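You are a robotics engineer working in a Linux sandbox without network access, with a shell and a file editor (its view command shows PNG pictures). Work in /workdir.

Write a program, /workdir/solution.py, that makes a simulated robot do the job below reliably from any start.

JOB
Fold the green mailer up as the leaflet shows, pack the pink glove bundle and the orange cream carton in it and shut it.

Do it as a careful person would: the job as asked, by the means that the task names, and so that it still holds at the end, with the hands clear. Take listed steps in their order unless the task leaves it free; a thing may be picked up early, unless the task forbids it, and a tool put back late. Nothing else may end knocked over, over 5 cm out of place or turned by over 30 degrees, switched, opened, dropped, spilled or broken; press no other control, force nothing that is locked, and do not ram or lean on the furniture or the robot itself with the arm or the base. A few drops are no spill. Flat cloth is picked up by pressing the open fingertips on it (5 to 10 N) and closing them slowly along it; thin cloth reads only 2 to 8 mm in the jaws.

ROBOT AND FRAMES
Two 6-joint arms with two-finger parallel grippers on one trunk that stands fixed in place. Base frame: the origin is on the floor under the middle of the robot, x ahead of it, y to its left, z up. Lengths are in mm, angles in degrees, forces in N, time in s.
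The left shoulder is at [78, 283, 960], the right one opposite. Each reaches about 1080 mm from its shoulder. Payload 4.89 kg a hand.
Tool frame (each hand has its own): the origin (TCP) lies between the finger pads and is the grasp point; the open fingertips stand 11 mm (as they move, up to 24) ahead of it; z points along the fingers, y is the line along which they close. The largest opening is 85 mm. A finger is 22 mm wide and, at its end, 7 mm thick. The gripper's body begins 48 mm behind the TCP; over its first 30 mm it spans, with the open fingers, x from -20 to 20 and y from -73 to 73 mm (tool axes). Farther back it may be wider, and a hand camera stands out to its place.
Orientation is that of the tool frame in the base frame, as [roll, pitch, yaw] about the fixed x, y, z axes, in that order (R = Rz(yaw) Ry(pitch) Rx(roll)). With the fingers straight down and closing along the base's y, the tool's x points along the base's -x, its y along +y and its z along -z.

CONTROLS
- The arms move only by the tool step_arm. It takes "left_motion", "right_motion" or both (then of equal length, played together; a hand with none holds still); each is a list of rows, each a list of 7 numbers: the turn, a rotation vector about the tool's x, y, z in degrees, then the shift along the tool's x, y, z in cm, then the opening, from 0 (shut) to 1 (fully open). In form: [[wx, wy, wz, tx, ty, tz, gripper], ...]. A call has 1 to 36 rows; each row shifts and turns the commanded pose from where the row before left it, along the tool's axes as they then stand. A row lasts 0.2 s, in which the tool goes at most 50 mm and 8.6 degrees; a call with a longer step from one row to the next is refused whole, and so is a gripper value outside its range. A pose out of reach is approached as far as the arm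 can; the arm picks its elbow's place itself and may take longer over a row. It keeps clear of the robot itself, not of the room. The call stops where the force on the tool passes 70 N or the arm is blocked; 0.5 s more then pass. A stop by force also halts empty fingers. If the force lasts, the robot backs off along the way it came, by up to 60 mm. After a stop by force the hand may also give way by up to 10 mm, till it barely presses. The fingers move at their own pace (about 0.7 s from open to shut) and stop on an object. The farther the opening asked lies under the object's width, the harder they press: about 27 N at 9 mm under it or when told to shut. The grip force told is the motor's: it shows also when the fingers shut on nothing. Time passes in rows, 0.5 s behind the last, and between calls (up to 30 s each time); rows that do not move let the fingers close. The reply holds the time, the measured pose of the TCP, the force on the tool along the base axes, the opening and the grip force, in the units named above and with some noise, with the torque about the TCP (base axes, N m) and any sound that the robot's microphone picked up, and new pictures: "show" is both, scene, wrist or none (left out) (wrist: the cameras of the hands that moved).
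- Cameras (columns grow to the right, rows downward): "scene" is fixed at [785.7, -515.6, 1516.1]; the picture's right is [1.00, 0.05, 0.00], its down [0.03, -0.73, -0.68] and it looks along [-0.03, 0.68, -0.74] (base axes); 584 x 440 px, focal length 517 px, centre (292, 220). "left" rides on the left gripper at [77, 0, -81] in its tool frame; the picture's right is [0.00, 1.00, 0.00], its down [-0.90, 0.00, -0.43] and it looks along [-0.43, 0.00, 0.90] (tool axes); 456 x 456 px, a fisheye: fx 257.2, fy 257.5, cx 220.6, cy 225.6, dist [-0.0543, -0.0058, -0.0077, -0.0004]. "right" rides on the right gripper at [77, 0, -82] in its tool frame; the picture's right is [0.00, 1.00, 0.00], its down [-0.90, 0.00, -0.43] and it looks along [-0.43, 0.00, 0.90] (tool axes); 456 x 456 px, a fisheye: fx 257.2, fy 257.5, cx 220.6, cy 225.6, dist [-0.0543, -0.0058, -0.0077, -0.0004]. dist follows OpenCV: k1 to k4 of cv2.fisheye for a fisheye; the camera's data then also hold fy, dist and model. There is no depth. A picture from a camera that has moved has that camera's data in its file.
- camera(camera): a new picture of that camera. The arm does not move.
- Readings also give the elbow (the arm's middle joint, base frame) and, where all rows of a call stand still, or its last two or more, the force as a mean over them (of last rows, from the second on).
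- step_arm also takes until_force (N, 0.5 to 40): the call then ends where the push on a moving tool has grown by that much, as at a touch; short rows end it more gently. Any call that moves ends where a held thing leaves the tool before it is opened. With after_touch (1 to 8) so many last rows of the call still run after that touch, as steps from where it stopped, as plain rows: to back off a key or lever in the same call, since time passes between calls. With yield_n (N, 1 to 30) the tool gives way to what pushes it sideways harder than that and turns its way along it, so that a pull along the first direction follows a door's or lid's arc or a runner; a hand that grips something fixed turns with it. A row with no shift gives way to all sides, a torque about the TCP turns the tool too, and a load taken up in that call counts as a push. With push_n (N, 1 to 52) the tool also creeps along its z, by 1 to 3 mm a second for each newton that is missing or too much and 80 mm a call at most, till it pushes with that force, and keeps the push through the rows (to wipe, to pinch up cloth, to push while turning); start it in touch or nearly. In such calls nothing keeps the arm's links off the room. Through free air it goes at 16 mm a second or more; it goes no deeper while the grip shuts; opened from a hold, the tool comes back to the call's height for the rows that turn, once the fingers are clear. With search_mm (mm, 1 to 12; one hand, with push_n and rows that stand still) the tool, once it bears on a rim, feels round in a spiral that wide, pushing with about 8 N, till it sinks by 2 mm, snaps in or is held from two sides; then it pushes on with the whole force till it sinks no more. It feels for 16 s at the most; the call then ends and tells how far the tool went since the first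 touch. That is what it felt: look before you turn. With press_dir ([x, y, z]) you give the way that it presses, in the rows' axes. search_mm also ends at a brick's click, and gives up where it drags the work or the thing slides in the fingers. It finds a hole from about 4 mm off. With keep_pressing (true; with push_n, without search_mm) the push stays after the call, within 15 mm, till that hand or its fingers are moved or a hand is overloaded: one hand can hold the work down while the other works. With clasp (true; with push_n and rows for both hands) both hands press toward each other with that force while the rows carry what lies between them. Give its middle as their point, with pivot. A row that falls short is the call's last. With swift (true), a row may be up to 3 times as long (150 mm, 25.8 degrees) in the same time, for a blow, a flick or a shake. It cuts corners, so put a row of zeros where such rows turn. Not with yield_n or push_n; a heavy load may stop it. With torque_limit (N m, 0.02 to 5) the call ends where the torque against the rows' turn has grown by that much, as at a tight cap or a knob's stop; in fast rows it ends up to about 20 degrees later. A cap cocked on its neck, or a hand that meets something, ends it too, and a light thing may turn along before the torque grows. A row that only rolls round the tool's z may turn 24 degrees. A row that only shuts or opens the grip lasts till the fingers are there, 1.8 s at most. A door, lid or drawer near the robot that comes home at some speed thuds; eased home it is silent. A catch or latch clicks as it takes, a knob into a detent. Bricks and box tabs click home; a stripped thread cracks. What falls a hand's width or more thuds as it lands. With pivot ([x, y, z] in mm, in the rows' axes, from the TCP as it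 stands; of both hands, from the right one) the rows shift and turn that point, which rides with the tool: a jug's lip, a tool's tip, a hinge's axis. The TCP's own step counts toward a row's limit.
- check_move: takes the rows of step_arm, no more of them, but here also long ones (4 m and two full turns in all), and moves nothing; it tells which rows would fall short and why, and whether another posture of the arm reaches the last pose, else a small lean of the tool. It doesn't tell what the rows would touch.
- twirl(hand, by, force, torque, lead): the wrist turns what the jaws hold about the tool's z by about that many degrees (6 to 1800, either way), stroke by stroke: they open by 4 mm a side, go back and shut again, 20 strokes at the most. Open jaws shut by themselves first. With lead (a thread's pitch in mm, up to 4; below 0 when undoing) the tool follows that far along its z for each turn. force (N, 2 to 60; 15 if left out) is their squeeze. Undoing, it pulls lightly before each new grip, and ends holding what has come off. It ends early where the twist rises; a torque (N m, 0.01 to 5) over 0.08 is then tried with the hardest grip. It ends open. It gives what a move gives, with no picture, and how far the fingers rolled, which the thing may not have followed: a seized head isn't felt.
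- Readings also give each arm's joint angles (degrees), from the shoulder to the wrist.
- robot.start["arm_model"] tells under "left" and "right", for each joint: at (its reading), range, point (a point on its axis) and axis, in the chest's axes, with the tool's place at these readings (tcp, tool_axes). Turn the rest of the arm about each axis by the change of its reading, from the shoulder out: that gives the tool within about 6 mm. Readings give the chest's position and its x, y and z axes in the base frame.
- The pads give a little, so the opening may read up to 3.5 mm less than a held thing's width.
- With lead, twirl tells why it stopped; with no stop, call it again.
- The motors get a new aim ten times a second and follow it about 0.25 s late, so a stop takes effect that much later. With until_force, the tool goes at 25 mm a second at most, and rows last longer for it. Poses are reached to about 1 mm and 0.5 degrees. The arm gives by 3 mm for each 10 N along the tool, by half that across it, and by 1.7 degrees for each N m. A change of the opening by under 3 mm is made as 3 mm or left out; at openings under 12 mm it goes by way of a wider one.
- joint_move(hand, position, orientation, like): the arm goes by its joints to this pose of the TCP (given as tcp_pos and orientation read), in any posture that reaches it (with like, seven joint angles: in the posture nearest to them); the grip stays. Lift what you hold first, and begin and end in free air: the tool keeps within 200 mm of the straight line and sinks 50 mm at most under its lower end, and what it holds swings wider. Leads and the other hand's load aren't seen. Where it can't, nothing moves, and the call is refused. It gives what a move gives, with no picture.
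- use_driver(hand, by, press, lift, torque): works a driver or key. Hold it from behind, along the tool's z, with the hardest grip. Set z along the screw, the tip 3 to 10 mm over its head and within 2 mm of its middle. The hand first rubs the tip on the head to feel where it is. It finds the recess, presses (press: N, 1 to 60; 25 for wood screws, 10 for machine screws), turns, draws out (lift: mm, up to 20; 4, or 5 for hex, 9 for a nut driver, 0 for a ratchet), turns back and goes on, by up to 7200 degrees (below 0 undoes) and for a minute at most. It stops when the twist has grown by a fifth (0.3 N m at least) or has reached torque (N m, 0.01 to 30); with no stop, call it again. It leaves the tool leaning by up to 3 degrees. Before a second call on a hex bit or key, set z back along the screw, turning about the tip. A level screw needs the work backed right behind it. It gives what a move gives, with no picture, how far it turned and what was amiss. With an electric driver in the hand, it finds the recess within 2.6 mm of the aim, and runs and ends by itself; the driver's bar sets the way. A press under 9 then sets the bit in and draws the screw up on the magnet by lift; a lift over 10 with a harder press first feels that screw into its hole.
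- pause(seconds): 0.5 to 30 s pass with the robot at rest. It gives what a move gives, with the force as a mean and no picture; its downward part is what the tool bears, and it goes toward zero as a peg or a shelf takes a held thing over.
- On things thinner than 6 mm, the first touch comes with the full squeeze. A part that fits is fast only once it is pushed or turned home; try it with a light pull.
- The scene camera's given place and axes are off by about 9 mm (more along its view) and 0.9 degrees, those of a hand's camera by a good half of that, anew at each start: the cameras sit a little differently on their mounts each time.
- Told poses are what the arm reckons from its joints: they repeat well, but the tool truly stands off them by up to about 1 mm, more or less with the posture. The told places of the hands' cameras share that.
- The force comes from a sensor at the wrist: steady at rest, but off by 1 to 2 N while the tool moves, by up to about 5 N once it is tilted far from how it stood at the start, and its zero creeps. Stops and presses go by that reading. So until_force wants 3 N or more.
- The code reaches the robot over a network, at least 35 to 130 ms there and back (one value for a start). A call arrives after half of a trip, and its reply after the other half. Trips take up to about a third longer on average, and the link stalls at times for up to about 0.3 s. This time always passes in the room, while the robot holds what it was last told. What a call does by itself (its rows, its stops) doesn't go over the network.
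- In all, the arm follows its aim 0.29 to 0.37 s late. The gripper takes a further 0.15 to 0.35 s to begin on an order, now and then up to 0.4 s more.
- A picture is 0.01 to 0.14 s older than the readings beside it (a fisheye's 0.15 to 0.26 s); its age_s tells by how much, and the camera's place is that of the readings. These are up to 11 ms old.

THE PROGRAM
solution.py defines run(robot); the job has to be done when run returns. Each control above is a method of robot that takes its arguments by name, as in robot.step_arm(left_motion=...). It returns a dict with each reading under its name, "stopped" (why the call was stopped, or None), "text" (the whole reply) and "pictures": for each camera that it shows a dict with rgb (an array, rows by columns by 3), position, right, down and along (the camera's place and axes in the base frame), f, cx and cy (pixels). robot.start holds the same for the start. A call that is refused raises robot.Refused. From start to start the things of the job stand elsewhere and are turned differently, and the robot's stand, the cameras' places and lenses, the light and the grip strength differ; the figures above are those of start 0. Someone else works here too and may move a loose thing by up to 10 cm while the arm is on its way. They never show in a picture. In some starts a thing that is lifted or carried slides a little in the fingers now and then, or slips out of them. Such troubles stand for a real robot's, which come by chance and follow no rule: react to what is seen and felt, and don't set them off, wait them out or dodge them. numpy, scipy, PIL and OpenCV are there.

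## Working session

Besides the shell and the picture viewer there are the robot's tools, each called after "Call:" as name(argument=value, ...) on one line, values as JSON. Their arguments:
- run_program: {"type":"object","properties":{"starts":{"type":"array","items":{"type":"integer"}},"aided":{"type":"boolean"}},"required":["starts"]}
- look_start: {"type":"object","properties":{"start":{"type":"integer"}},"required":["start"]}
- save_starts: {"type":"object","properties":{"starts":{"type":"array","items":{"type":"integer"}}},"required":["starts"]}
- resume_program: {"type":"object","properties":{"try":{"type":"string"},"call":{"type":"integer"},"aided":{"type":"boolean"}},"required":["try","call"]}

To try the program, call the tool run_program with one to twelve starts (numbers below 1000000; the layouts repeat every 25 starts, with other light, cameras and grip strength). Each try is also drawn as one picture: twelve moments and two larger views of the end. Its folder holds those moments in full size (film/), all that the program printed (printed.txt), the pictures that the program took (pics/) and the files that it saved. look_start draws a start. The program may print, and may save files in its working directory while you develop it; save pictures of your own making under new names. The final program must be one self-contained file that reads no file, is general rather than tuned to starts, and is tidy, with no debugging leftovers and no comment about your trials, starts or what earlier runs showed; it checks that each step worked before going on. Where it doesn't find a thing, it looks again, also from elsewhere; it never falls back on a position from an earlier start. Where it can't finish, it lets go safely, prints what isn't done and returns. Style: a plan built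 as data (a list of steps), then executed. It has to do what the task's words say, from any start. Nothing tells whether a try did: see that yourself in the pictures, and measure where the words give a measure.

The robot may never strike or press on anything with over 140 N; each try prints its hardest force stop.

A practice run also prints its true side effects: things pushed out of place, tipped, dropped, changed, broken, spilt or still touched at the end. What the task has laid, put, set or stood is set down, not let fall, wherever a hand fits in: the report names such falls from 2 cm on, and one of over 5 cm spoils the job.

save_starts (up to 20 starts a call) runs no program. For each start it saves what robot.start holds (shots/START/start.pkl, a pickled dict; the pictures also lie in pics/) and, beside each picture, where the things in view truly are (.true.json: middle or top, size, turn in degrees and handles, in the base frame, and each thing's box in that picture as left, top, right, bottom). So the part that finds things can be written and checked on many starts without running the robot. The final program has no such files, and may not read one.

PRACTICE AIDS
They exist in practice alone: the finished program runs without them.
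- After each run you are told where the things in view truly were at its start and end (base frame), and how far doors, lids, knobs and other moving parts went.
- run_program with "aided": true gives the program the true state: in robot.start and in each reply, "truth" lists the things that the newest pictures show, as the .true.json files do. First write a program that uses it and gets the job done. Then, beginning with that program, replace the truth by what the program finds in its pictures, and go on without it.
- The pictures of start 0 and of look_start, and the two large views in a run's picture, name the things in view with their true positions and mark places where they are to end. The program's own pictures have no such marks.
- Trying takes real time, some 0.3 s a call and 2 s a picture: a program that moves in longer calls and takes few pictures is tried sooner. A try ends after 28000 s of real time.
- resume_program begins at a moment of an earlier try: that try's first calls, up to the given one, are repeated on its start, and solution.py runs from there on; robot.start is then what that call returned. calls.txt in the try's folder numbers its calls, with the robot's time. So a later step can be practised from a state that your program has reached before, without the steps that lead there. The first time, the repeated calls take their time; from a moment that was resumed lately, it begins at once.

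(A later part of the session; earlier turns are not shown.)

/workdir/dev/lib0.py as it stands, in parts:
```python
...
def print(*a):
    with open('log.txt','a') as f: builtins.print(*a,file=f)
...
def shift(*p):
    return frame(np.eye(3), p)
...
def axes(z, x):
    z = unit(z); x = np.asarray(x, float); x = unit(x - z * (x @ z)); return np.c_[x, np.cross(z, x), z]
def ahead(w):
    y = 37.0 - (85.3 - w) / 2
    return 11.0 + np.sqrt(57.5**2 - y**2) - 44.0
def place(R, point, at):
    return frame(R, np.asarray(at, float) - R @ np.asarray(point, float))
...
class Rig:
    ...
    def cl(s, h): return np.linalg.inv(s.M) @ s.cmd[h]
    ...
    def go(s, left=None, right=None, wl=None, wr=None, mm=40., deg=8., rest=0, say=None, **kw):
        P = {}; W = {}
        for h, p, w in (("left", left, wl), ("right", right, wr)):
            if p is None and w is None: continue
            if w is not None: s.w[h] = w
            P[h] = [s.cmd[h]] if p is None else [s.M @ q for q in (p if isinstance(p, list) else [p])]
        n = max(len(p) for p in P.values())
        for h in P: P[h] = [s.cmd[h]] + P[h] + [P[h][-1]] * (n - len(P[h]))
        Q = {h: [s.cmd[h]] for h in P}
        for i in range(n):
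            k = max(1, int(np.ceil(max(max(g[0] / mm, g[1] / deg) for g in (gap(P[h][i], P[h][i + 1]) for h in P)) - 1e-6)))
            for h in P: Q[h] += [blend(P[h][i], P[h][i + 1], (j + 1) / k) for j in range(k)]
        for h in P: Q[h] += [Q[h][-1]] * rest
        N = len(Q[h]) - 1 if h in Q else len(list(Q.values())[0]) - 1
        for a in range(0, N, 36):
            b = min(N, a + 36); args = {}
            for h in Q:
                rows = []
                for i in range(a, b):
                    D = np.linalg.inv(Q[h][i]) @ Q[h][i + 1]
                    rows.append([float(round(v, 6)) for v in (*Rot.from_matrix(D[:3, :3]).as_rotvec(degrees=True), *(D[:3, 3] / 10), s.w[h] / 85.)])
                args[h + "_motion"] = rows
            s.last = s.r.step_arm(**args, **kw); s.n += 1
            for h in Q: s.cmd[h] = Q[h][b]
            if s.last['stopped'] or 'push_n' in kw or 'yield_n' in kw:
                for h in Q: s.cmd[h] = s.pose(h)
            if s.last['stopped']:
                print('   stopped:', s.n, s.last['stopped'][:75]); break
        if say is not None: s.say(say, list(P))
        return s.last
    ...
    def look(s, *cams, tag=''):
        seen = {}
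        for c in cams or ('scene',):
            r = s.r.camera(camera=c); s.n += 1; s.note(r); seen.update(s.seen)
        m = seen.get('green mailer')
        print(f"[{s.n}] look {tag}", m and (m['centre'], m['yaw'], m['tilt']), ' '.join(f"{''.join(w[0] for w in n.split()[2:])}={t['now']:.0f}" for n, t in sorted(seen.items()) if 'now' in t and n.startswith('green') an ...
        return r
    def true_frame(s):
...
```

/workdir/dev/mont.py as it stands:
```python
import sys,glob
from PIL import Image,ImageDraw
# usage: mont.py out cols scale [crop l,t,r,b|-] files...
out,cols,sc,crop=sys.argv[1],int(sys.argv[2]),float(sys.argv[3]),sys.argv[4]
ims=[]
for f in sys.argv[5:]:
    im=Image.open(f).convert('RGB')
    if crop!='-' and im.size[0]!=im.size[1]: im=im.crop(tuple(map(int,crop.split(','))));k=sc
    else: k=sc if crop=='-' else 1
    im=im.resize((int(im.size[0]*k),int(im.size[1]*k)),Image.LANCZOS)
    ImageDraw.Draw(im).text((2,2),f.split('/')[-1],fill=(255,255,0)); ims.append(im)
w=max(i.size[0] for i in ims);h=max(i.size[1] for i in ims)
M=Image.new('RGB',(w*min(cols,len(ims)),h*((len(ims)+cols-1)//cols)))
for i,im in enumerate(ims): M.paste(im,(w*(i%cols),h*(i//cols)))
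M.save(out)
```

Call:
resume_program(try="004_start14", call=7, aided=true)

```text
start 14: the program ran to its end; ended at 103 s after 48 calls; force stops 1, the hardest at 70 N; side effects: mailer is still touched; picture: runs/005_start14/film.png
truly, at the start (base frame, mm): green mailer middle [692.0, 109.0, 731.0], turned -53.0 degrees; pink glove bundle middle [896.0, -92.0, 743.0], turned -47.0 degrees; green mailer inside top [696.0, 112.0, 733.0], turned -53.0 degrees; orange cream carton middle [998.0, 5.0, 743.0], turned -47.0 degrees; green mailer left back ear middle [697.0, 249.0, 731.0], turned to 0.0 degrees (shut 90.0, open 0.0); green mailer left lid wing middle [773.0, 294.0, 731.0], turned to 0.0 degrees (shut 90.0, open 0.0); green mailer left wall top middle [600.0, 234.0, 731.0], turned to 0.0 degrees (shut 90.0, open 0.0); green mailer left outer wall middle [621.0, 206.0, 731.0], turned to -0.0 degrees (shut 90.0, open 0.0); green mailer left inner wall middle [580.0, 261.0, 731.0], turned to 0.0 degrees (shut 90.0, open 0.0); green mailer back wall middle [763.0, 162.0, 731.0], turned to -0.0 degrees (shut 90.0, open 0.0); green mailer lid middle [833.0, 213.0, 731.0], turned to -0.0 degrees (shut 90.0, open 0.0); green mailer tuck flap middle [899.0, 262.0, 731.0], turned to -0.0 degrees (shut 90.0, open 0.0); green mailer left front ear middle [557.0, 146.0, 731.0], turned to -0.0 degrees (shut 90.0, open 0.0); green mailer right lid wing middle [893.0, 133.0, 731.0], turned to 0.0 degrees (shut 90.0, open 0.0); green mailer right back ear middle [827.0, 72.0, 731.0], turned to 0.0 degrees (shut 90.0, open 0.0); green mailer front wall middle [622.0, 57.0, 731.0], turned to 0.0 degrees (shut 90.0, open 0.0)
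truly, at the end (base frame, mm): green mailer middle [701.0, 104.0, 731.0], turned -52.0 degrees; pink glove bundle middle [900.0, -94.0, 743.0], turned -46.0 degrees; green mailer inside top [704.0, 106.0, 733.0], turned -52.0 degrees; orange cream carton middle [1000.0, 4.0, 743.0], turned -46.0 degrees; green mailer left front ear middle [572.0, 127.0, 753.0], turned to 57.7 degrees (shut 90.0, open 0.0); green mailer right outer wall middle [776.0, 9.0, 732.0], turned to 0.0 degrees (shut 90.0, open 0.0); green mailer left wall top middle [605.0, 225.0, 732.0], turned to 0.0 degrees (shut 90.0, open 0.0); green mailer front wall middle [633.0, 49.0, 731.0], turned to 0.0 degrees (shut 90.0, open 0.0); green mailer left inner wall middle [584.0, 252.0, 732.0], turned to 0.0 degrees (shut 90.0, open 0.0); green mailer left outer wall middle [627.0, 198.0, 732.0], turned to 0.0 degrees (shut 90.0, open 0.0); green mailer right front ear middle [702.0, -36.0, 732.0], turned to 0.0 degrees (shut 90.0, open 0.0); green mailer back wall middle [770.0, 158.0, 731.0], turned to -0.0 degrees (shut 90.0, open 0.0); green mailer right wall top middle [797.0, -18.0, 732.0], turned to 0.0 degrees (shut 90.0, open 0.0); green mailer right back ear middle [838.0, 71.0, 732.0], turned to 0.0 degrees (shut 90.0, open 0.0); green mailer right inner wall middle [819.0, -45.0, 732.0], turned to 0.0 degrees (shut 90.0, open 0.0); green mailer left back ear middle [701.0, 244.0, 732.0], turned to 0.0 degrees (shut 90.0, open 0.0)
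truly, parts that move: green mailer left back ear turns from 90 (shut) to 0 (open) degrees: 0 at the start, 0 to 0 on the way, 0 at the end; green mailer left lid wing turns from 90 (shut) to 0 (open) degrees: 0 at the start, 0 to 0 on the way, 0 at the end; green mailer left wall top turns from 90 (shut) to 0 (open) degrees: 0 at the start, 0 to 0 on the way, 0 at the end; green mailer left outer wall turns from 90 (shut) to 0 (open) degrees: -0 at the start, -0 to -0 on the way, 0 at the end; green mailer left inner wall turns from 90 (shut) to 0 (open) degrees: 0 at the start, 0 to 0 on the way, 0 at the end; green mailer back wall turns from 90 (shut) to 0 (open) degrees: -0 at the start, -0 to -0 on the way, -0 at the end; green mailer lid turns from 90 (shut) to 0 (open) degrees: -0 at the start, -0 to -0 on the way, -0 at the end; green mailer tuck flap turns from 90 (shut) to 0 (open) degrees: -0 at the start, -0 to -0 on the way, -0 at the end
```

```bash
cd /workdir; d=$(ls -d runs/* | tail -1); ls $d; cat $d/log.txt
```

```text
calls.txt
film
film.png
log.txt
pics
printed.txt
solution.py
[1] back | l p[-80.3 145.6  26.7] e[-0.3 -0.4  0.3] F[-0.3 -0.1  0. ] w0.0 | r F[-5.5  0.3 15. ]
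[2] z1 | l p[-80.6 146.   25.5] e[-0.6 -0.   0.1] F[-0.4 -0.1  0.2] w0.0 | r F[-5.3  0.6 15.3]
[3] z0.6 | l p[-79.9 145.5  24.7] e[ 0.1 -0.5 -0.3] F[-0.6 -0.1  0.2] w0.0 | r F[-5.4  0.5 15. ]
[4] z0.3 | l p[-79.9 145.5  24.7] e[ 0.1 -0.5  0. ] F[-0.7 -0.1  0.4] w0.0 | r F[-5.2  0.6 15.3]
[5] z0 | l p[-79.9 145.5  24.7] e[ 0.1 -0.5  0.3] F[-0.4  0.1  0.3] w0.0 | r F[-5.1  0.4 15.2]
[6] z-0.3 | l p[-80.  145.7  24.3] e[-0.  -0.3  0.2] F[ 0.5 -0.1  2. ] w0.0 | r F[-5.4  0.5 15.3]
[7] z-0.6 | l p[-80.  145.7  24.3] e[-0.  -0.3  0.5] F[0.3 0.2 1.9] w0.0 | r F[-4.8  0.4 15.2]
[8] z-1 | l p[-80.  145.7  24.3] e[-0.  -0.3  0.9] F[ 0.9 -0.4  2.6] w0.0 | r F[-5.1  0.4 15.1]
[9] z-1.5 | l p[-80.  145.7  24.3] e[-0.  -0.3  1.4] F[1.  0.4 5.3] w0.0 | r F[-4.8  0.4 15. ]
[10] z-1 | l p[-80.  145.7  24.3] e[-0.  -0.3  0.9] F[ 1.1 -0.3  2.9] w0.0 | r F[-4.7  0.5 15.1]
[11] z-0.5 | l p[-80.1 145.7  24.3] e[-0.1 -0.3  0.4] F[ 1.3 -0.3  3.1] w0.0 | r F[-4.6  0.5 15. ]
[12] z0 | l p[-80.4 146.   24.6] e[-0.4 -0.   0.2] F[-0.1 -0.1  0.5] w0.0 | r F[-4.7  0.4 15. ]
[13] y144.0 | l p[-80.2 143.9  24.7] e[-0.2 -0.1  0.1] F[-0.6 -0.6  0.7] w0.0 | r F[-4.7  0.5 15. ]
[14] y143.6 | l p[-80.2 143.9  24.7] e[-0.2  0.3  0.1] F[-0.5 -0.5  1.1] w0.0 | r F[-4.5  0.3 15. ]
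[15] y143.2 | l p[-80.1 143.2  24.9] e[-0.1  0.   0.3] F[-0.6  1.7  1.1] w0.0 | r F[-4.4  0.4 15.2]
[16] y142.8 | l p[-80.1 143.2  25. ] e[-0.1  0.4  0.4] F[-0.4  1.9  1.1] w0.0 | r F[-4.5  0.3 14.9]
[17] y142.4 | l p[-80.1 143.2  25. ] e[-0.1  0.8  0.4] F[-0.6  2.1  0.9] w0.0 | r F[-4.4  0.1 15. ]
[18] y142.0 | l p[-80.1 142.7  24.8] e[-0.1  0.7  0.2] F[-0.8  3.8  0.8] w0.0 | r F[-3.5 -0.  14.8]
[19] y141.6 | l p[-80.1 142.7  24.8] e[-0.1  1.1  0.2] F[-1.2  4.   1.1] w0.0 | r F[-3.9  0.1 14.6]
[20] y141.2 | l p[-80.1 142.7  24.8] e[-0.1  1.5  0.2] F[-1.2  4.   1.3] w0.0 | r F[-3.7  0.1 14.7]
[21] y140.8 | l p[-80.1 142.6  24.8] e[-0.1  1.8  0.2] F[-0.9  5.   3.2] w0.0 | r F[-3.6 -0.2 14.7]
[22] y140.4 | l p[-80.6 141.6  24.7] e[-0.6  1.2  0.1] F[-0.3  4.6  1.4] w0.0 | r F[-2.6 -0.7 14.2]
[23] y140.0 | l p[-80.7 141.5  24.7] e[-0.7  1.5  0.1] F[-0.7  4.5  1.4] w0.0 | r F[-2.8 -0.8 14.4]
[24] y139.6 | l p[-80.9 140.9  24.9] e[-0.9  1.3  0.3] F[-1.3  5.5  2. ] w0.0 | r F[-2.  -1.5 14.2]
[25] y139.2 | l p[-80.8 140.9  24.9] e[-0.8  1.7  0.3] F[-1.5  5.7  1.9] w0.0 | r F[-1.9 -1.5 13.9]
[26] y138.8 | l p[-80.8 140.9  24.9] e[-0.8  2.1  0.3] F[-1.5  5.5  1.9] w0.0 | r F[-1.9 -1.4 13.8]
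[27] y138.4 | l p[-81.  140.4  24.9] e[-1.   2.   0.3] F[-1.2  6.3  2.1] w0.0 | r F[-1.3 -1.9 13.6]
[28] 1 | l p[-81.  140.4  24.9] e[-1.   2.  -0.5] F[-1.3  6.7  1.8] w0.0 | r F[-1.3 -1.8 13.8]
[29] 2 | l p[-81.  140.5  25.4] e[-1.   2.1 -0.8] F[-2.4  5.2  1.4] w0.0 | r F[-1.4 -1.9 13.8]
[30] 4 | l p[-80.8 140.5  26.9] e[-0.8  2.1 -0.9] F[-1.9  4.9  1. ] w0.0 | r F[-1.2 -1.8 13.9]
[31] 6 | l p[-80.9 140.4  28.6] e[-0.9  2.2 -0.8] F[-2.3  4.6  1. ] w0.0 | r F[-1.3 -1.9 13.8]
[32] 10 | l p[-81.  139.8  32.3] e[-1.   1.9 -0.3] F[-1.1  4.1 -0.1] w0.0 | r F[-1.6 -3.5 13.8]
[33] 20 | l p[-81.1 138.   39.7] e[-1.1  1.9 -0.7] F[-2.1  5.   1. ] w0.0 | r F[-1.6 -3.9 13.8]
[34] look  ([694.0, 109.0, 731.0], -53.0, 0) lfe=17
[35] 60 | l p[-80.7 119.7  64.2] e[-0.7  3.1  4.5] F[-5.  11.9 14.4] w0.0 | r F[-1.5 -4.  15.1]
[36] look  ([694.0, 109.0, 731.0], -53.0, 0) lfe=51
   stopped: 37 stopped in row 12 (left hand): the force on the tool passed its limit at 70
[37] 90 | l p[-79.6  93.1  72.5] e[0. 0. 0.] F[-1.6  0.3  3.8] w0.0 | r F[-2.1  1.5  4.8]
[38] look  ([695.0, 109.0, 731.0], -53.0, 0) lfe=86
[39] free | l p[-80.3 150.3  39.4] e[-0.3  0.3 -0.2] F[-0.8 -0.8  0.8] w0.0 | r F[-0.9  0.5  3.8]
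[40] look  ([695.0, 109.0, 731.0], -53.0, 0) lfe=32
[42] look  ([695.0, 109.0, 731.0], -53.0, 0) lfe=32
[43] 130 | l p[-80.3  69.1  55.5] e[-0.3 -0.1 -0.4] F[-0.4  0.8  1.1] w0.0 | r F[-0.9 -0.1  3.9]
[44] look  ([701.0, 103.0, 731.0], -52.0, 0) lfe=113
[45] free | l p[-80.7 149.5  54.5] e[-0.7 -0.5 -0.1] F[-0.4 -1.3  0.6] w0.0 | r F[-0.9 -0.3  3.9]
[46] look  ([701.0, 103.0, 731.0], -52.0, 0) lfe=58
[48] look  ([701.0, 104.0, 731.0], -52.0, 0) lfe=58
```

```bash
cd /workdir
cat > dev/e3.py <<'E'
TIP=24.4
def run(robot):
    g = Rig(robot); g.true_frame()
    Z=np.array([0,0,1.])
    def mv(h,p,**k): return g.go(**{h:p},**k)
    def hold(h,R,xy,w,N):
        P=lambda z: place(R,(0,0,ahead(w)),(*xy,z))
        g.go(**{h:[P(90),P(14)],'w'+h[0]:w})
        mv(h,P(-5),until_force=5,mm=2)
        mv(h,shift(0,0,-N/3.3)@g.cl(h),mm=2,rest=2,say='hold')
    def hooked(h,o,u,L,top,cam):
        o=np.array(o,float);u=np.array(u,float);R=axes(-Z,u)
        P=lambda r,z: place(R,(-11,0,TIP),o+u*r+Z*z)
        g.go(**{h:[P(L+6,80),P(L+6,8)],'w'+h[0]:0})
        mv(h,P(L+6,0.4),mm=3,rest=2,say='down')
        mv(h,P(L-5,0.4),mm=0.8,until_force=3,say='edge')
        r=((g.cl(h)@[-11,0,TIP,1])[:3]-o)@u; print('r',r); r-=1.8
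        mv(h,P(r,0.4),rest=2,say='pre')
        def at(a):
            t=np.radians(a); return P(r*np.cos(t)+0.9*np.sin(t),1.35+r*np.sin(t)-0.9*np.cos(t))
        mv(h,[at(a) for a in np.arange(3,45.1,3)],rest=2,say='45')
        mv(h,[at(a) for a in np.arange(48,top+.1,3)],rest=2,say='top'); g.look(h)
        mv(h,shift(*(u*10+Z*25))@g.cl(h),mm=5,rest=3,say='free'); g.look(h)
    def push(h,o,u,L,a0,top,tau=25,d=10):
        o=np.array(o,float);u=np.array(u,float);ta=np.radians(tau);R=axes(-Z*np.cos(ta)-u*np.sin(ta),u)
        def at(a,off=0):
            t=np.radians(a); e=u*np.cos(t)+Z*np.sin(t); n=u*np.sin(t)-Z*np.cos(t)
            if a<90-tau: return place(R,(-11,0,TIP-d),o+Z*1.35+e*(L+off)+n*1.35)
            return place(R,(-11,0,TIP),o+Z*1.35+e*(L+off-d)+n*1.35)
        if a0<30: mv(h,[at(60,35),at(a0,20)],mm=20)
        mv(h,[at(a) for a in np.arange(a0,top+.1,5)],mm=6,until_force=15)
        mv(h,g.cl(h),rest=5,say=f'push{top}'); g.look(h)
        mv(h,[at(a) for a in np.arange(top,top-76,-5)],mm=8,rest=6,say='free'); g.look(h)
    hold('left',axes((-0.45,0,-1),(1,0,0)),(42,0),85,20)
    hooked('right',(-56.5,-30,0),(-1,0,0),62.5,90,'right')
    push('right',(-56.5,-30,0),(-1,0,0),62.5,15,120)
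    push('right',(-56.5,-30,0),(-1,0,0),62.5,45,145)
    if abs(g.M[0,3]-692)<3:
        push('right',(-56.5,-30,0),(-1,0,0),62.5,70,170)
        g.go(right=shift(-60,-60,80)@g.cl('right'))
        g.go(left=shift(0,15,0)@g.cl('left'),mm=2,say='drag')
        g.go(left=shift(0,15,0)@g.cl('left'),mm=2,say='drag'); g.look('left')
        R=axes(-Z,(-1,0,0)); P=lambda y,z: place(R,(0,0,TIP),(0,y,z))
        g.go(right=[P(-150,90),P(-150,10)]); g.go(right=P(-150,-3),until_force=4,mm=1,say='card')
        g.go(right=shift(0,0,-1.2)@g.cl('right'),rest=2,say='press')
        for i in range(3): g.go(right=shift(0,-5,0)@g.cl('right'),mm=1,say='slide')
        g.look('left')
E
cat dev/lib0.py dev/e3.py > solution.py
```

```text
(no output)
```

Call:
run_program(starts=[14,7,18], aided=true)

```text
start 14: the program ran to its end; ended at 85 s after 39 calls; force stops 0; side effects: mailer is still touched; mailer right inner is still touched; picture: runs/006_start14/film.png
truly, at the start (base frame, mm): green mailer middle [692.0, 109.0, 731.0], turned -53.0 degrees; pink glove bundle middle [896.0, -92.0, 743.0], turned -47.0 degrees; green mailer inside top [696.0, 112.0, 733.0], turned -53.0 degrees; orange cream carton middle [998.0, 5.0, 743.0], turned -47.0 degrees; green mailer left back ear middle [697.0, 249.0, 731.0], turned to 0.0 degrees (shut 90.0, open 0.0); green mailer left lid wing middle [773.0, 294.0, 731.0], turned to 0.0 degrees (shut 90.0, open 0.0); green mailer left wall top middle [600.0, 234.0, 731.0], turned to 0.0 degrees (shut 90.0, open 0.0); green mailer left outer wall middle [621.0, 206.0, 731.0], turned to -0.0 degrees (shut 90.0, open 0.0); green mailer left inner wall middle [580.0, 261.0, 731.0], turned to 0.0 degrees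 (shut 90.0, open 0.0); green mailer back wall middle [763.0, 162.0, 731.0], turned to -0.0 degrees (shut 90.0, open 0.0); green mailer lid middle [833.0, 213.0, 731.0], turned to -0.0 degrees (shut 90.0, open 0.0); green mailer tuck flap middle [899.0, 262.0, 731.0], turned to -0.0 degrees (shut 90.0, open 0.0); green mailer left front ear middle [557.0, 146.0, 731.0], turned to -0.0 degrees (shut 90.0, open 0.0); green mailer right lid wing middle [893.0, 133.0, 731.0], turned to 0.0 degrees (shut 90.0, open 0.0); green mailer right back ear middle [827.0, 72.0, 731.0], turned to 0.0 degrees (shut 90.0, open 0.0); green mailer front wall middle [622.0, 57.0, 731.0], turned to 0.0 degrees (shut 90.0, open 0.0)
truly, at the end (base frame, mm): green mailer middle [681.0, 129.0, 732.0], turned -53.0 degrees; pink glove bundle middle [896.0, -92.0, 743.0], turned -47.0 degrees; green mailer inside top [684.0, 132.0, 733.0], turned -53.0 degrees; orange cream carton middle [998.0, 5.0, 743.0], turned -47.0 degrees; green mailer right inner wall middle [795.0, -22.0, 731.0], turned to 0.0 degrees (shut 90.0, open 0.0); green mailer right wall top middle [774.0, 5.0, 731.0], turned to -0.0 degrees (shut 90.0, open 0.0); green mailer back wall middle [752.0, 182.0, 731.0], turned to -0.0 degrees (shut 90.0, open 0.0); green mailer right outer wall middle [753.0, 33.0, 731.0], turned to -0.0 degrees (shut 90.0, open 0.0); green mailer left back ear middle [685.0, 269.0, 732.0], turned to 0.0 degrees (shut 90.0, open 0.0); green mailer right front ear middle [678.0, -11.0, 732.0], turned to -0.0 degrees (shut 90.0, open 0.0); green mailer left outer wall middle [609.0, 225.0, 732.0], turned to 0.1 degrees (shut 90.0, open 0.0); green mailer right back ear middle [816.0, 93.0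, 732.0], turned to 0.0 degrees (shut 90.0, open 0.0); green mailer front wall middle [611.0, 77.0, 732.0], turned to 0.7 degrees (shut 90.0, open 0.0); green mailer lid middle [821.0, 234.0, 732.0], turned to 0.0 degrees (shut 90.0, open 0.0); green mailer left wall top middle [588.0, 253.0, 732.0], turned to -0.0 degrees (shut 90.0, open 0.0); small blue tray middle [947.0, -44.0, 734.0], turned -47.0 degrees
truly, parts that move: green mailer left back ear turns from 90 (shut) to 0 (open) degrees: 0 at the start, 0 to 0 on the way, 0 at the end; green mailer left lid wing turns from 90 (shut) to 0 (open) degrees: 0 at the start, 0 to 0 on the way, 0 at the end; green mailer left wall top turns from 90 (shut) to 0 (open) degrees: 0 at the start, 0 to 0 on the way, -0 at the end; green mailer left outer wall turns from 90 (shut) to 0 (open) degrees: -0 at the start, -0 to 0.1 on the way, 0.1 at the end; green mailer left inner wall turns from 90 (shut) to 0 (open) degrees: 0 at the start, 0 to 0 on the way, 0 at the end; green mailer back wall turns from 90 (shut) to 0 (open) degrees: -0 at the start, -0 to -0 on the way, -0 at the end; green mailer lid turns from 90 (shut) to 0 (open) degrees: -0 at the start, -0 to 0.1 on the way, 0 at the end; green mailer tuck flap turns from 90 (shut) to 0 (open) degrees: -0 at the start, -0 to -0 on the way, -0 at the end

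start 7: the program ran to its end; ended at 56 s after 23 calls; force stops 0; side effects: mailer is still touched; picture: runs/006_start7/film.png
truly, at the start (base frame, mm): green mailer middle [709.0, 137.0, 731.0], turned -48.0 degrees; pink glove bundle middle [880.0, -146.0, 743.0], turned -45.0 degrees; green mailer inside top [712.0, 140.0, 733.0], turned -48.0 degrees; orange cream carton middle [979.0, -47.0, 743.0], turned -45.0 degrees; green mailer left inner wall middle [582.0, 277.0, 731.0], turned to 0.0 degrees (shut 90.0, open 0.0); green mailer left wall top middle [605.0, 252.0, 731.0], turned to 0.0 degrees (shut 90.0, open 0.0); green mailer left outer wall middle [628.0, 226.0, 731.0], turned to -0.0 degrees (shut 90.0, open 0.0); green mailer left front ear middle [571.0, 160.0, 731.0], turned to -0.0 degrees (shut 90.0, open 0.0); green mailer left back ear middle [699.0, 277.0, 731.0], turned to 0.0 degrees (shut 90.0, open 0.0); green mailer front wall middle [644.0, 78.0, 731.0], turned to 0.0 degrees (shut 90.0, open 0.0); green mailer left lid wing middle [771.0, 329.0, 731.0], turned to 0.0 degrees (shut 90.0, open 0.0); green mailer back wall middle [774.0, 197.0, 731.0], turned to -0.0 degrees (shut 90.0, open 0.0); green mailer right front ear middle [719.0, -2.0, 731.0], turned to -0.0 degrees (shut 90.0, open 0.0); green mailer lid middle [838.0, 255.0, 731.0], turned to -0.0 degrees (shut 90.0, open 0.0); green mailer right inner wall middle [836.0, -3.0, 731.0], turned to 0.0 degrees (shut 90.0, open 0.0); green mailer right wall top middle [813.0, 23.0, 731.0], turned to 0.0 degrees (shut 90.0, open 0.0)
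truly, at the end (base frame, mm): green mailer middle [711.0, 139.0, 731.0], turned -47.0 degrees; pink glove bundle middle [880.0, -146.0, 743.0], turned -45.0 degrees; green mailer inside top [714.0, 141.0, 733.0], turned -47.0 degrees; orange cream carton middle [979.0, -47.0, 743.0], turned -45.0 degrees; green mailer back wall middle [776.0, 198.0, 731.0], turned to -0.0 degrees (shut 90.0, open 0.0); green mailer front wall middle [646.0, 79.0, 732.0], turned to 0.2 degrees (shut 90.0, open 0.0); green mailer right front ear middle [721.0, -1.0, 732.0], turned to 0.0 degrees (shut 90.0, open 0.0); green mailer right back ear middle [849.0, 116.0, 732.0], turned to 0.0 degrees (shut 90.0, open 0.0); green mailer left back ear middle [700.0, 278.0, 732.0], turned to 0.0 degrees (shut 90.0, open 0.0); green mailer right outer wall middle [792.0, 50.0, 732.0], turned to 0.0 degrees (shut 90.0, open 0.0); green mailer left outer wall middle [630.0, 227.0, 732.0], turned to 0.0 degrees (shut 90.0, open 0.0); green mailer lid middle [839.0, 257.0, 731.0], turned to 0.0 degrees (shut 90.0, open 0.0); green mailer left front ear middle [573.0, 161.0, 732.0], turned to 0.0 degrees (shut 90.0, open 0.0); green mailer right wall top middle [816.0, 25.0, 732.0], turned to -0.0 degrees (shut 90.0, open 0.0); green mailer left wall top middle [606.0, 253.0, 732.0], turned to -0.0 degrees (shut 90.0, open 0.0); green mailer right lid wing middle [907.0, 183.0, 732.0], turned to 0.0 degrees (shut 90.0, open 0.0)
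truly, parts that move: green mailer left inner wall turns from 90 (shut) to 0 (open) degrees: 0 at the start, 0 to 0 on the way, 0 at the end; green mailer left wall top turns from 90 (shut) to 0 (open) degrees: 0 at the start, 0 to 0 on the way, -0 at the end; green mailer left outer wall turns from 90 (shut) to 0 (open) degrees: -0 at the start, -0 to -0 on the way, 0 at the end; green mailer left front ear turns from 90 (shut) to 0 (open) degrees: -0 at the start, -0 to -0 on the way, 0 at the end; green mailer left back ear turns from 90 (shut) to 0 (open) degrees: 0 at the start, 0 to 0 on the way, 0 at the end; green mailer front wall turns from 90 (shut) to 0 (open) degrees: 0 at the start, 0 to 0.2 on the way, 0.2 at the end; green mailer left lid wing turns from 90 (shut) to 0 (open) degrees: 0 at the start, 0 to 0 on the way, 0 at the end; green mailer back wall turns from 90 (shut) to 0 (open) degrees: -0 at the start, -0 to -0 on the way, -0 at the end

start 18: the program ran to its end; ended at 57 s after 23 calls; force stops 0; side effects: mailer is still touched; picture: runs/006_start18/film.png
truly, at the start (base frame, mm): green mailer middle [686.0, 81.0, 731.0], turned -49.0 degrees; pink glove bundle middle [914.0, -154.0, 743.0], turned -121.0 degrees; green mailer inside top [689.0, 83.0, 733.0], turned -49.0 degrees; orange cream carton middle [1033.0, -227.0, 743.0], turned -121.0 degrees; green mailer left back ear middle [679.0, 221.0, 731.0], turned to 0.0 degrees (shut 90.0, open 0.0); green mailer left wall top middle [584.0, 198.0, 731.0], turned to 0.0 degrees (shut 90.0, open 0.0); green mailer left inner wall middle [562.0, 223.0, 731.0], turned to 0.0 degrees (shut 90.0, open 0.0); green mailer left outer wall middle [607.0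, 171.0, 731.0], turned to -0.0 degrees (shut 90.0, open 0.0); green mailer left lid wing middle [752.0, 271.0, 731.0], turned to 0.0 degrees (shut 90.0, open 0.0); green mailer left front ear middle [549.0, 107.0, 731.0], turned to -0.0 degrees (shut 90.0, open 0.0); green mailer back wall middle [753.0, 139.0, 731.0], turned to -0.0 degrees (shut 90.0, open 0.0); green mailer lid middle [818.0, 195.0, 731.0], turned to -0.0 degrees (shut 90.0, open 0.0); green mailer front wall middle [620.0, 23.0, 731.0], turned to 0.0 degrees (shut 90.0, open 0.0); stock card middle [959.0, -550.0, 851.0], turned -131.0 degrees; green mailer tuck flap middle [880.0, 249.0, 731.0], turned to -0.0 degrees (shut 90.0, open 0.0); green mailer right back ear middle [824.0, 55.0, 731.0], turned to 0.0 degrees (shut 90.0, open 0.0)
truly, at the end (base frame, mm): green mailer middle [688.0, 81.0, 731.0], turned -49.0 degrees; pink glove bundle middle [914.0, -154.0, 743.0], turned -121.0 degrees; green mailer inside top [691.0, 84.0, 733.0], turned -49.0 degrees; orange cream carton middle [1033.0, -227.0, 743.0], turned -121.0 degrees; green mailer back wall middle [754.0, 140.0, 731.0], turned to -0.0 degrees (shut 90.0, open 0.0); green mailer front wall middle [622.0, 23.0, 732.0], turned to 0.1 degrees (shut 90.0, open 0.0); green mailer right front ear middle [695.0, -58.0, 732.0], turned to 0.0 degrees (shut 90.0, open 0.0); green mailer left back ear middle [680.0, 221.0, 732.0], turned to 0.0 degrees (shut 90.0, open 0.0); green mailer right back ear middle [825.0, 56.0, 732.0], turned to 0.0 degrees (shut 90.0, open 0.0); green mailer left outer wall middle [608.0, 171.0, 732.0], turned to 0.0 degrees (shut 90.0, open 0.0); green mailer right outer wall middle [767.0, -9.0, 732.0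], turned to 0.0 degrees (shut 90.0, open 0.0); green mailer lid middle [818.0, 197.0, 731.0], turned to 0.0 degrees (shut 90.0, open 0.0); green mailer left front ear middle [550.0, 106.0, 732.0], turned to 0.0 degrees (shut 90.0, open 0.0); green mailer left wall top middle [585.0, 197.0, 732.0], turned to -0.0 degrees (shut 90.0, open 0.0); green mailer right wall top middle [790.0, -35.0, 732.0], turned to -0.0 degrees (shut 90.0, open 0.0); green mailer left lid wing middle [752.0, 272.0, 732.0], turned to 0.0 degrees (shut 90.0, open 0.0)
truly, parts that move: green mailer left back ear turns from 90 (shut) to 0 (open) degrees: 0 at the start, 0 to 0 on the way, 0 at the end; green mailer left wall top turns from 90 (shut) to 0 (open) degrees: 0 at the start, 0 to 0 on the way, -0 at the end; green mailer left inner wall turns from 90 (shut) to 0 (open) degrees: 0 at the start, 0 to 0 on the way, 0 at the end; green mailer left outer wall turns from 90 (shut) to 0 (open) degrees: -0 at the start, -0 to -0 on the way, 0 at the end; green mailer left lid wing turns from 90 (shut) to 0 (open) degrees: 0 at the start, 0 to 0 on the way, 0 at the end; green mailer left front ear turns from 90 (shut) to 0 (open) degrees: -0 at the start, -0 to -0 on the way, 0 at the end; green mailer back wall turns from 90 (shut) to 0 (open) degrees: -0 at the start, -0 to -0 on the way, -0 at the end; green mailer lid turns from 90 (shut) to 0 (open) degrees: -0 at the start, -0 to -0 on the way, 0 at the end
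```

```bash
cd /workdir; for d in $(ls -d runs/* | tail -3); do echo $d; cat $d/log.txt; done
```

```text
runs/006_start14
frame [692.3 109.2 730. ] 36.53433199390927
   stopped: 2 stopped in row 7 (left hand): the force on the tool changed by as much as w
[3] hold | l p[46.   0.1 17.4] e[-0.1 -0.1  5.6] F[-4.5  3.6 16.7] w85.7 | r F[ 0.5  0.5 -0.2]
[5] down | l F[-4.   2.6 16.4] | r p[-136.3  -29.4   24.4] e[-0.3  0.6 -0.4] F[0.3 0.  0.2] w0.0
   stopped: 6 stopped in row 10 (right hand): the force on the tool changed by as much as
[6] edge | l F[-1.   0.8  4.4] | r p[-130.2  -30.1   25. ] e[0. 0. 0.] F[ 0.4 -0.3  0.4] w0.0
r 62.729386416242875
[7] pre | l F[-0.6  0.5  5.2] | r p[-128.9  -30.    24.2] e[-0.5  0.  -0.6] F[-1.7  0.1  0.4] w0.0
[8] 45 | l F[-0.5  1.2  4.8] | r p[-111.   -30.4   68. ] e[ 0.2 -0.4 -0.2] F[-0.3  0.2  0.2] w0.0
[9] top | l F[-0.5  0.9  4.9] | r p[-68.  -29.8  86. ] e[ 0.4  0.2 -0.7] F[-0.1  0.5  0.5] w0.0
[10] look  ([695.0, 111.0, 731.0], -53.0, 0) fw=1
[11] free | l F[-0.4  1.2  5.2] | r p[-78.  -29.8 110.9] e[ 0.4  0.2 -0.8] F[-0.1  0.2  0.3] w0.0
[12] look  ([695.0, 111.0, 731.0], -53.0, 0) fw=1
[15] push120 | l F[-0.8  0.9  5. ] | r p[-51.7 -29.8  64.3] e[-0.   0.2 -0.7] F[-1.3  0.2  0.5] w0.0
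[16] look  ([695.0, 111.0, 731.0], -53.0, 0) fw=1
[17] free | l F[-0.8  0.8  5.1] | r p[-117.7  -30.2   52.5] e[-0.  -0.2 -0.5] F[-0.7  0.   0.6] w0.0
[18] look  ([695.0, 111.0, 731.0], -53.0, 0) fw=1
[20] push145 | l F[-1.2  0.7  5.3] | r p[-34.1 -30.1  49.3] e[ 0.4 -0.1 -0.7] F[-0.9  0.7  0.7] w0.0
[21] look  ([695.0, 111.0, 731.0], -53.0, 0) fw=1
[22] free | l F[-0.8  1.4  5. ] | r p[-95.8 -30.   67.1] e[ 0.2  0.  -0.6] F[-0.7  0.7  0.3] w0.0
[23] look  ([695.0, 111.0, 731.0], -53.0, 0) fw=1
[25] push170 | l F[-0.7  0.5  5.4] | r p[-25.4 -30.1  29.2] e[-0.1 -0.1 -0.1] F[-0.7  0.2  2.8] w0.0
[26] look  ([695.0, 111.0, 731.0], -53.0, 0) fw=1
[27] free | l F[-1.   1.   5.5] | r p[-73.7 -29.7  71.2] e[-0.1  0.3 -0. ] F[-1.1  0.6  0.1] w0.0
[28] look  ([695.0, 111.0, 731.0], -53.0, 0) fw=1
[30] drag | l p[46.4 15.  18.1] e[ 0.4 -0.2  6.3] F[-1.4 -1.4  4.7] w85.3 | r F[-1.3  0.6  1. ]
[31] drag | l p[46.5 30.4 18.1] e[0.4 0.2 6.3] F[-1.4 -0.8  5. ] w85.3 | r F[-1.3  0.5  0.9]
[32] look  ([681.0, 130.0, 731.0], -53.0, 0) fw=1
   stopped: 34 stopped in row 11 (right hand): the force on the tool changed by as much as
[34] card | l F[-1.6  0.1  2.8] | r p[   0.  -149.6   27. ] e[0. 0. 0.] F[ 0.  -0.3  1. ] w0.0
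[35] press | l F[-1.5  0.4  2.8] | r p[  -0.1 -149.6   26.9] e[-0.1  0.1  1.1] F[-0.3 -0.3  2.7] w0.0
[36] slide | l F[-1.4  0.3  2.4] | r p[   0.4 -154.5   27. ] e[0.4 0.1 1.2] F[-0.2  1.8  2.2] w0.0
[37] slide | l F[-1.5  0.2  2.4] | r p[   0.2 -159.7   27.1] e[ 0.1 -0.1  1.3] F[-0.2  1.5  2.7] w0.0
[38] slide | l F[-1.1  0.1  2.4] | r p[   0.2 -165.2   26.9] e[ 0.2 -0.6  1.1] F[-0.2  1.8  2.7] w0.0
[39] look  ([681.0, 129.0, 732.0], -53.0, 0) fw=1
runs/006_start18
frame [685.9  80.8 730. ] 40.97365431633745
   stopped: 2 stopped in row 7 (left hand): the force on the tool changed by as much as w
[3] hold | l p[46.4  0.1 17.1] e[-0.1 -0.1  5.6] F[-3.1  3.4 15.3] w85.5 | r F[0.1 0.4 0.2]
[5] down | l F[-2.7  3.4 14.8] | r p[-135.9  -29.4   24.5] e[ 0.1  0.6 -0.3] F[0.1 0.3 0.3] w0.0
   stopped: 6 stopped in row 12 (right hand): the force on the tool changed by as much as
[6] edge | l F[ 0.2 -0.1  3.1] | r p[-129.9  -29.4   24.9] e[0. 0. 0.] F[ 0.   0.4 -0.1] w0.0
r 62.510272519226476
[7] pre | l F[0.7 0.5 3.8] | r p[-128.7  -30.2   24.2] e[-0.5 -0.2 -0.6] F[-2.3 -0.2  0.7] w0.0
[8] 45 | l F[0.6 0.4 4.4] | r p[-111.   -30.2   67.6] e[ 0.1 -0.2 -0.4] F[-0.2  0.2 -0.1] w0.0
[9] top | l F[0.8 0.4 4.4] | r p[-68.1 -30.3  86.4] e[ 0.3 -0.3 -0.1] F[-0.2  0.1  0.1] w0.0
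[10] look  ([688.0, 81.0, 731.0], -49.0, 0) 
[11] free | l F[0.7 0.2 4.3] | r p[-79.  -30.2 111.4] e[-0.6 -0.2 -0.1] F[ 0.   0.  -0.3] w0.0
[12] look  ([688.0, 81.0, 731.0], -49.0, 0) 
[15] push120 | l F[0.6 0.7 4.2] | r p[-51.7 -30.5  64.4] e[-0.  -0.5 -0.6] F[-0.5  1.4  0.3] w0.0
[16] look  ([688.0, 81.0, 731.0], -49.0, 0) 
[17] free | l F[0.4 0.5 4.5] | r p[-117.5  -31.    52.2] e[ 0.2 -1.  -0.8] F[0.1 1.6 0.6] w0.0
[18] look  ([688.0, 81.0, 731.0], -49.0, 0) 
[20] push145 | l F[0.2 0.4 4.3] | r p[-34.7 -30.2  49.8] e[-0.1 -0.2 -0.2] F[-0.2  1.4  0.6] w0.0
[21] look  ([688.0, 81.0, 731.0], -49.0, 0) 
[22] free | l F[0.5 0.5 4.3] | r p[-96.8 -30.9  67.2] e[-0.8 -0.9 -0.5] F[-0.   1.5  0.2] w0.0
[23] look  ([688.0, 81.0, 731.0], -49.0, 0) 
runs/006_start7
frame [709.  137.3 730. ] 42.2216194576384
   stopped: 2 stopped in row 7 (left hand): the force on the tool changed by as much as w
[3] hold | l p[46.6 -0.4 17.4] e[-0.1 -0.1  5.6] F[-3.2  3.5 14.9] w85.6 | r F[ 0.1  0.  -0.2]
[5] down | l F[-3.3  3.2 14.8] | r p[-136.3  -29.9   25. ] e[-0.3  0.1  0.2] F[ 0.2 -0.2  0.4] w0.0
   stopped: 6 stopped in row 12 (right hand): the force on the tool changed by as much as
[6] edge | l F[0.5 0.5 1.9] | r p[-129.6  -29.9   25. ] e[0. 0. 0.] F[-0.   0.1  0. ] w0.0
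r 62.13876572472002
[7] pre | l F[0.  0.5 3.3] | r p[-127.8  -30.2   24.4] e[ 0.  -0.2 -0.4] F[-1.  -0.4  0. ] w0.0
[8] 45 | l F[0.2 0.2 3.6] | r p[-110.6  -30.    67. ] e[ 0.2 -0.  -0.8] F[0.1 0.1 0.1] w0.0
[9] top | l F[0.1 0.4 3.5] | r p[-68.7 -30.2  85.8] e[-0.3 -0.2 -0.3] F[ 0.1  0.  -0.2] w0.0
[10] look  ([711.0, 139.0, 731.0], -47.0, 0) 
[11] free | l F[-0.1  0.2  3.5] | r p[-78.7 -30.3 110.7] e[-0.3 -0.3 -0.4] F[ 0.1  0.1 -0.1] w0.0
[12] look  ([711.0, 139.0, 731.0], -47.0, 0) 
[15] push120 | l F[-0.   0.1  3.7] | r p[-52.1 -30.1  64.5] e[-0.4 -0.1 -0.5] F[0.3 0.4 0.6] w0.0
[16] look  ([711.0, 139.0, 731.0], -47.0, 0) 
[17] free | l F[0.1 0.  3.7] | r p[-117.7  -29.9   52.4] e[ 0.   0.1 -0.6] F[0.5 0.1 0.5] w0.0
[18] look  ([711.0, 139.0, 731.0], -47.0, 0) 
[20] push145 | l F[0.1 0.1 3.6] | r p[-35.  -30.3  50. ] e[-0.4 -0.3 -0. ] F[0.3 0.3 0.4] w0.0
[21] look  ([711.0, 139.0, 731.0], -47.0, 0) 
[22] free | l F[-0.1  0.1  3.6] | r p[-96.1 -30.1  67.8] e[-0.1 -0.1  0.1] F[1.1 0.1 0.3] w0.0
[23] look  ([711.0, 139.0, 731.0], -47.0, 0) 
```

```bash
cd /workdir
python3 - <<'E'
s=open('dev/e3.py').read()
s=s.replace("mv(h,shift(0,0,-N/3.3)@g.cl(h),mm=2,rest=2,say='hold')","mv(h,g.cl(h),rest=4,push_n=N,keep_pressing=True,press_dir=[float(v) for v in R.T@-Z],say='hold')")
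s=s[:s.index("        g.go(right=shift(-60")]
s=s.replace("    push('right',(-56.5,-30,0),(-1,0,0),62.5,15,120)","    if g.things['green mailer front wall']['now']<5: return\n    push('right',(-56.5,-30,0),(-1,0,0),62.5,15,120)").replace("85,20)","85,25)").replace("r-=1.8","r-=2.2")
open('dev/e3.py','w').write(s)
s=open('dev/lib0.py').read()
s=s.replace("s.last['stopped'][:75]","s.last['stopped'][11:62]")
open('dev/lib0.py','w').write(s)
E
cat dev/lib0.py dev/e3.py > solution.py
```

```text
(no output)
```

Call:
run_program(starts=[14,18], aided=true)

```text
start 14: the program ran to its end; ended at 28 s after 12 calls; force stops 0; side effects: mailer is still touched; picture: runs/007_start14/film.png
truly, at the start (base frame, mm): green mailer middle [692.0, 109.0, 731.0], turned -53.0 degrees; pink glove bundle middle [896.0, -92.0, 743.0], turned -47.0 degrees; green mailer inside top [696.0, 112.0, 733.0], turned -53.0 degrees; orange cream carton middle [998.0, 5.0, 743.0], turned -47.0 degrees; green mailer left back ear middle [697.0, 249.0, 731.0], turned to 0.0 degrees (shut 90.0, open 0.0); green mailer left lid wing middle [773.0, 294.0, 731.0], turned to 0.0 degrees (shut 90.0, open 0.0); green mailer left wall top middle [600.0, 234.0, 731.0], turned to 0.0 degrees (shut 90.0, open 0.0); green mailer left outer wall middle [621.0, 206.0, 731.0], turned to -0.0 degrees (shut 90.0, open 0.0); green mailer left inner wall middle [580.0, 261.0, 731.0], turned to 0.0 degrees (shut 90.0, open 0.0); green mailer back wall middle [763.0, 162.0, 731.0], turned to -0.0 degrees (shut 90.0, open 0.0); green mailer lid middle [833.0, 213.0, 731.0], turned to -0.0 degrees (shut 90.0, open 0.0); green mailer tuck flap middle [899.0, 262.0, 731.0], turned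 to -0.0 degrees (shut 90.0, open 0.0); green mailer left front ear middle [557.0, 146.0, 731.0], turned to -0.0 degrees (shut 90.0, open 0.0); green mailer right lid wing middle [893.0, 133.0, 731.0], turned to 0.0 degrees (shut 90.0, open 0.0); green mailer right back ear middle [827.0, 72.0, 731.0], turned to 0.0 degrees (shut 90.0, open 0.0); green mailer front wall middle [622.0, 57.0, 731.0], turned to 0.0 degrees (shut 90.0, open 0.0)
truly, at the end (base frame, mm): green mailer middle [696.0, 111.0, 731.0], turned -53.0 degrees; pink glove bundle middle [896.0, -92.0, 743.0], turned -47.0 degrees; green mailer inside top [699.0, 113.0, 733.0], turned -53.0 degrees; orange cream carton middle [998.0, 5.0, 743.0], turned -47.0 degrees; green mailer back wall middle [766.0, 164.0, 731.0], turned to 0.0 degrees (shut 90.0, open 0.0); green mailer front wall middle [626.0, 58.0, 733.0], turned to 2.7 degrees (shut 90.0, open 0.0); green mailer right back ear middle [832.0, 76.0, 732.0], turned to 0.0 degrees (shut 90.0, open 0.0); green mailer left back ear middle [699.0, 251.0, 732.0], turned to 0.0 degrees (shut 90.0, open 0.0); green mailer right outer wall middle [769.0, 15.0, 732.0], turned to 0.7 degrees (shut 90.0, open 0.0); green mailer left outer wall middle [624.0, 207.0, 732.0], turned to 0.6 degrees (shut 90.0, open 0.0); green mailer lid middle [835.0, 216.0, 732.0], turned to 0.2 degrees (shut 90.0, open 0.0); green mailer right front ear middle [693.0, -29.0, 733.0], turned to -0.1 degrees (shut 90.0, open 0.0); green mailer right wall top middle [790.0, -12.0, 732.0], turned to -0.1 degrees (shut 90.0, open 0.0); green mailer left wall top middle [603.0, 235.0, 732.0], turned to -0.0 degrees (shut 90.0, open 0.0); green mailer right lid wing middle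 [896.0, 137.0, 732.0], turned to 0.0 degrees (shut 90.0, open 0.0); green mailer left lid wing middle [775.0, 296.0, 732.0], turned to 0.0 degrees (shut 90.0, open 0.0)
truly, parts that move: green mailer left back ear turns from 90 (shut) to 0 (open) degrees: 0 at the start, 0 to 0 on the way, 0 at the end; green mailer left lid wing turns from 90 (shut) to 0 (open) degrees: 0 at the start, 0 to 0 on the way, 0 at the end; green mailer left wall top turns from 90 (shut) to 0 (open) degrees: 0 at the start, 0 to 0 on the way, -0 at the end; green mailer left outer wall turns from 90 (shut) to 0 (open) degrees: -0 at the start, -0 to 0.6 on the way, 0.6 at the end; green mailer left inner wall turns from 90 (shut) to 0 (open) degrees: 0 at the start, 0 to 0 on the way, 0 at the end; green mailer back wall turns from 90 (shut) to 0 (open) degrees: -0 at the start, -0 to -0 on the way, 0 at the end; green mailer lid turns from 90 (shut) to 0 (open) degrees: -0 at the start, -0 to 0.2 on the way, 0.2 at the end; green mailer tuck flap turns from 90 (shut) to 0 (open) degrees: -0 at the start, -0 to -0 on the way, -0 at the end

start 18: the program ran to its end; ended at 29 s after 12 calls; force stops 0; side effects: mailer is still touched; picture: runs/007_start18/film.png
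truly, at the start (base frame, mm): green mailer middle [686.0, 81.0, 731.0], turned -49.0 degrees; pink glove bundle middle [914.0, -154.0, 743.0], turned -121.0 degrees; green mailer inside top [689.0, 83.0, 733.0], turned -49.0 degrees; orange cream carton middle [1033.0, -227.0, 743.0], turned -121.0 degrees; green mailer left back ear middle [679.0, 221.0, 731.0], turned to 0.0 degrees (shut 90.0, open 0.0); green mailer left wall top middle [584.0, 198.0, 731.0], turned to 0.0 degrees (shut 90.0, open 0.0); green mailer left inner wall middle [562.0, 223.0, 731.0], turned to 0.0 degrees (shut 90.0, open 0.0); green mailer left outer wall middle [607.0, 171.0, 731.0], turned to -0.0 degrees (shut 90.0, open 0.0); green mailer left lid wing middle [752.0, 271.0, 731.0], turned to 0.0 degrees (shut 90.0, open 0.0); green mailer left front ear middle [549.0, 107.0, 731.0], turned to -0.0 degrees (shut 90.0, open 0.0); green mailer back wall middle [753.0, 139.0, 731.0], turned to -0.0 degrees (shut 90.0, open 0.0); green mailer lid middle [818.0, 195.0, 731.0], turned to -0.0 degrees (shut 90.0, open 0.0); green mailer front wall middle [620.0, 23.0, 731.0], turned to 0.0 degrees (shut 90.0, open 0.0); stock card middle [959.0, -550.0, 851.0], turned -131.0 degrees; green mailer tuck flap middle [880.0, 249.0, 731.0], turned to -0.0 degrees (shut 90.0, open 0.0); green mailer right back ear middle [824.0, 55.0, 731.0], turned to 0.0 degrees (shut 90.0, open 0.0)
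truly, at the end (base frame, mm): green mailer middle [687.0, 81.0, 732.0], turned -49.0 degrees; pink glove bundle middle [914.0, -154.0, 743.0], turned -121.0 degrees; green mailer inside top [690.0, 84.0, 733.0], turned -49.0 degrees; orange cream carton middle [1033.0, -227.0, 743.0], turned -121.0 degrees; green mailer back wall middle [753.0, 139.0, 731.0], turned to 0.0 degrees (shut 90.0, open 0.0); green mailer front wall middle [621.0, 23.0, 732.0], turned to 0.7 degrees (shut 90.0, open 0.0); green mailer left back ear middle [680.0, 221.0, 732.0], turned to 0.0 degrees (shut 90.0, open 0.0); green mailer right back ear middle [825.0, 55.0, 732.0], turned to 0.0 degrees (shut 90.0, open 0.0); green mailer left outer wall middle [608.0, 171.0, 732.0], turned to 0.3 degrees (shut 90.0, open 0.0); green mailer lid middle [818.0, 196.0, 732.0], turned to 0.1 degrees (shut 90.0, open 0.0); green mailer right outer wall middle [766.0, -9.0, 732.0], turned to 0.3 degrees (shut 90.0, open 0.0); green mailer right front ear middle [695.0, -59.0, 732.0], turned to -0.0 degrees (shut 90.0, open 0.0); green mailer left wall top middle [585.0, 197.0, 732.0], turned to -0.0 degrees (shut 90.0, open 0.0); green mailer right wall top middle [789.0, -35.0, 732.0], turned to -0.0 degrees (shut 90.0, open 0.0); green mailer left lid wing middle [752.0, 272.0, 732.0], turned to 0.0 degrees (shut 90.0, open 0.0); green mailer right lid wing middle [885.0, 121.0, 732.0], turned to 0.0 degrees (shut 90.0, open 0.0)
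truly, parts that move: green mailer left back ear turns from 90 (shut) to 0 (open) degrees: 0 at the start, 0 to 0 on the way, 0 at the end; green mailer left wall top turns from 90 (shut) to 0 (open) degrees: 0 at the start, 0 to 0 on the way, -0 at the end; green mailer left inner wall turns from 90 (shut) to 0 (open) degrees: 0 at the start, 0 to 0 on the way, 0 at the end; green mailer left outer wall turns from 90 (shut) to 0 (open) degrees: -0 at the start, -0 to 0.3 on the way, 0.3 at the end; green mailer left lid wing turns from 90 (shut) to 0 (open) degrees: 0 at the start, 0 to 0 on the way, 0 at the end; green mailer left front ear turns from 90 (shut) to 0 (open) degrees: -0 at the start, -0 to -0 on the way, -0 at the end; green mailer back wall turns from 90 (shut) to 0 (open) degrees: -0 at the start, -0 to -0 on the way, 0 at the end; green mailer lid turns from 90 (shut) to 0 (open) degrees: -0 at the start, -0 to 0.1 on the way, 0.1 at the end
```

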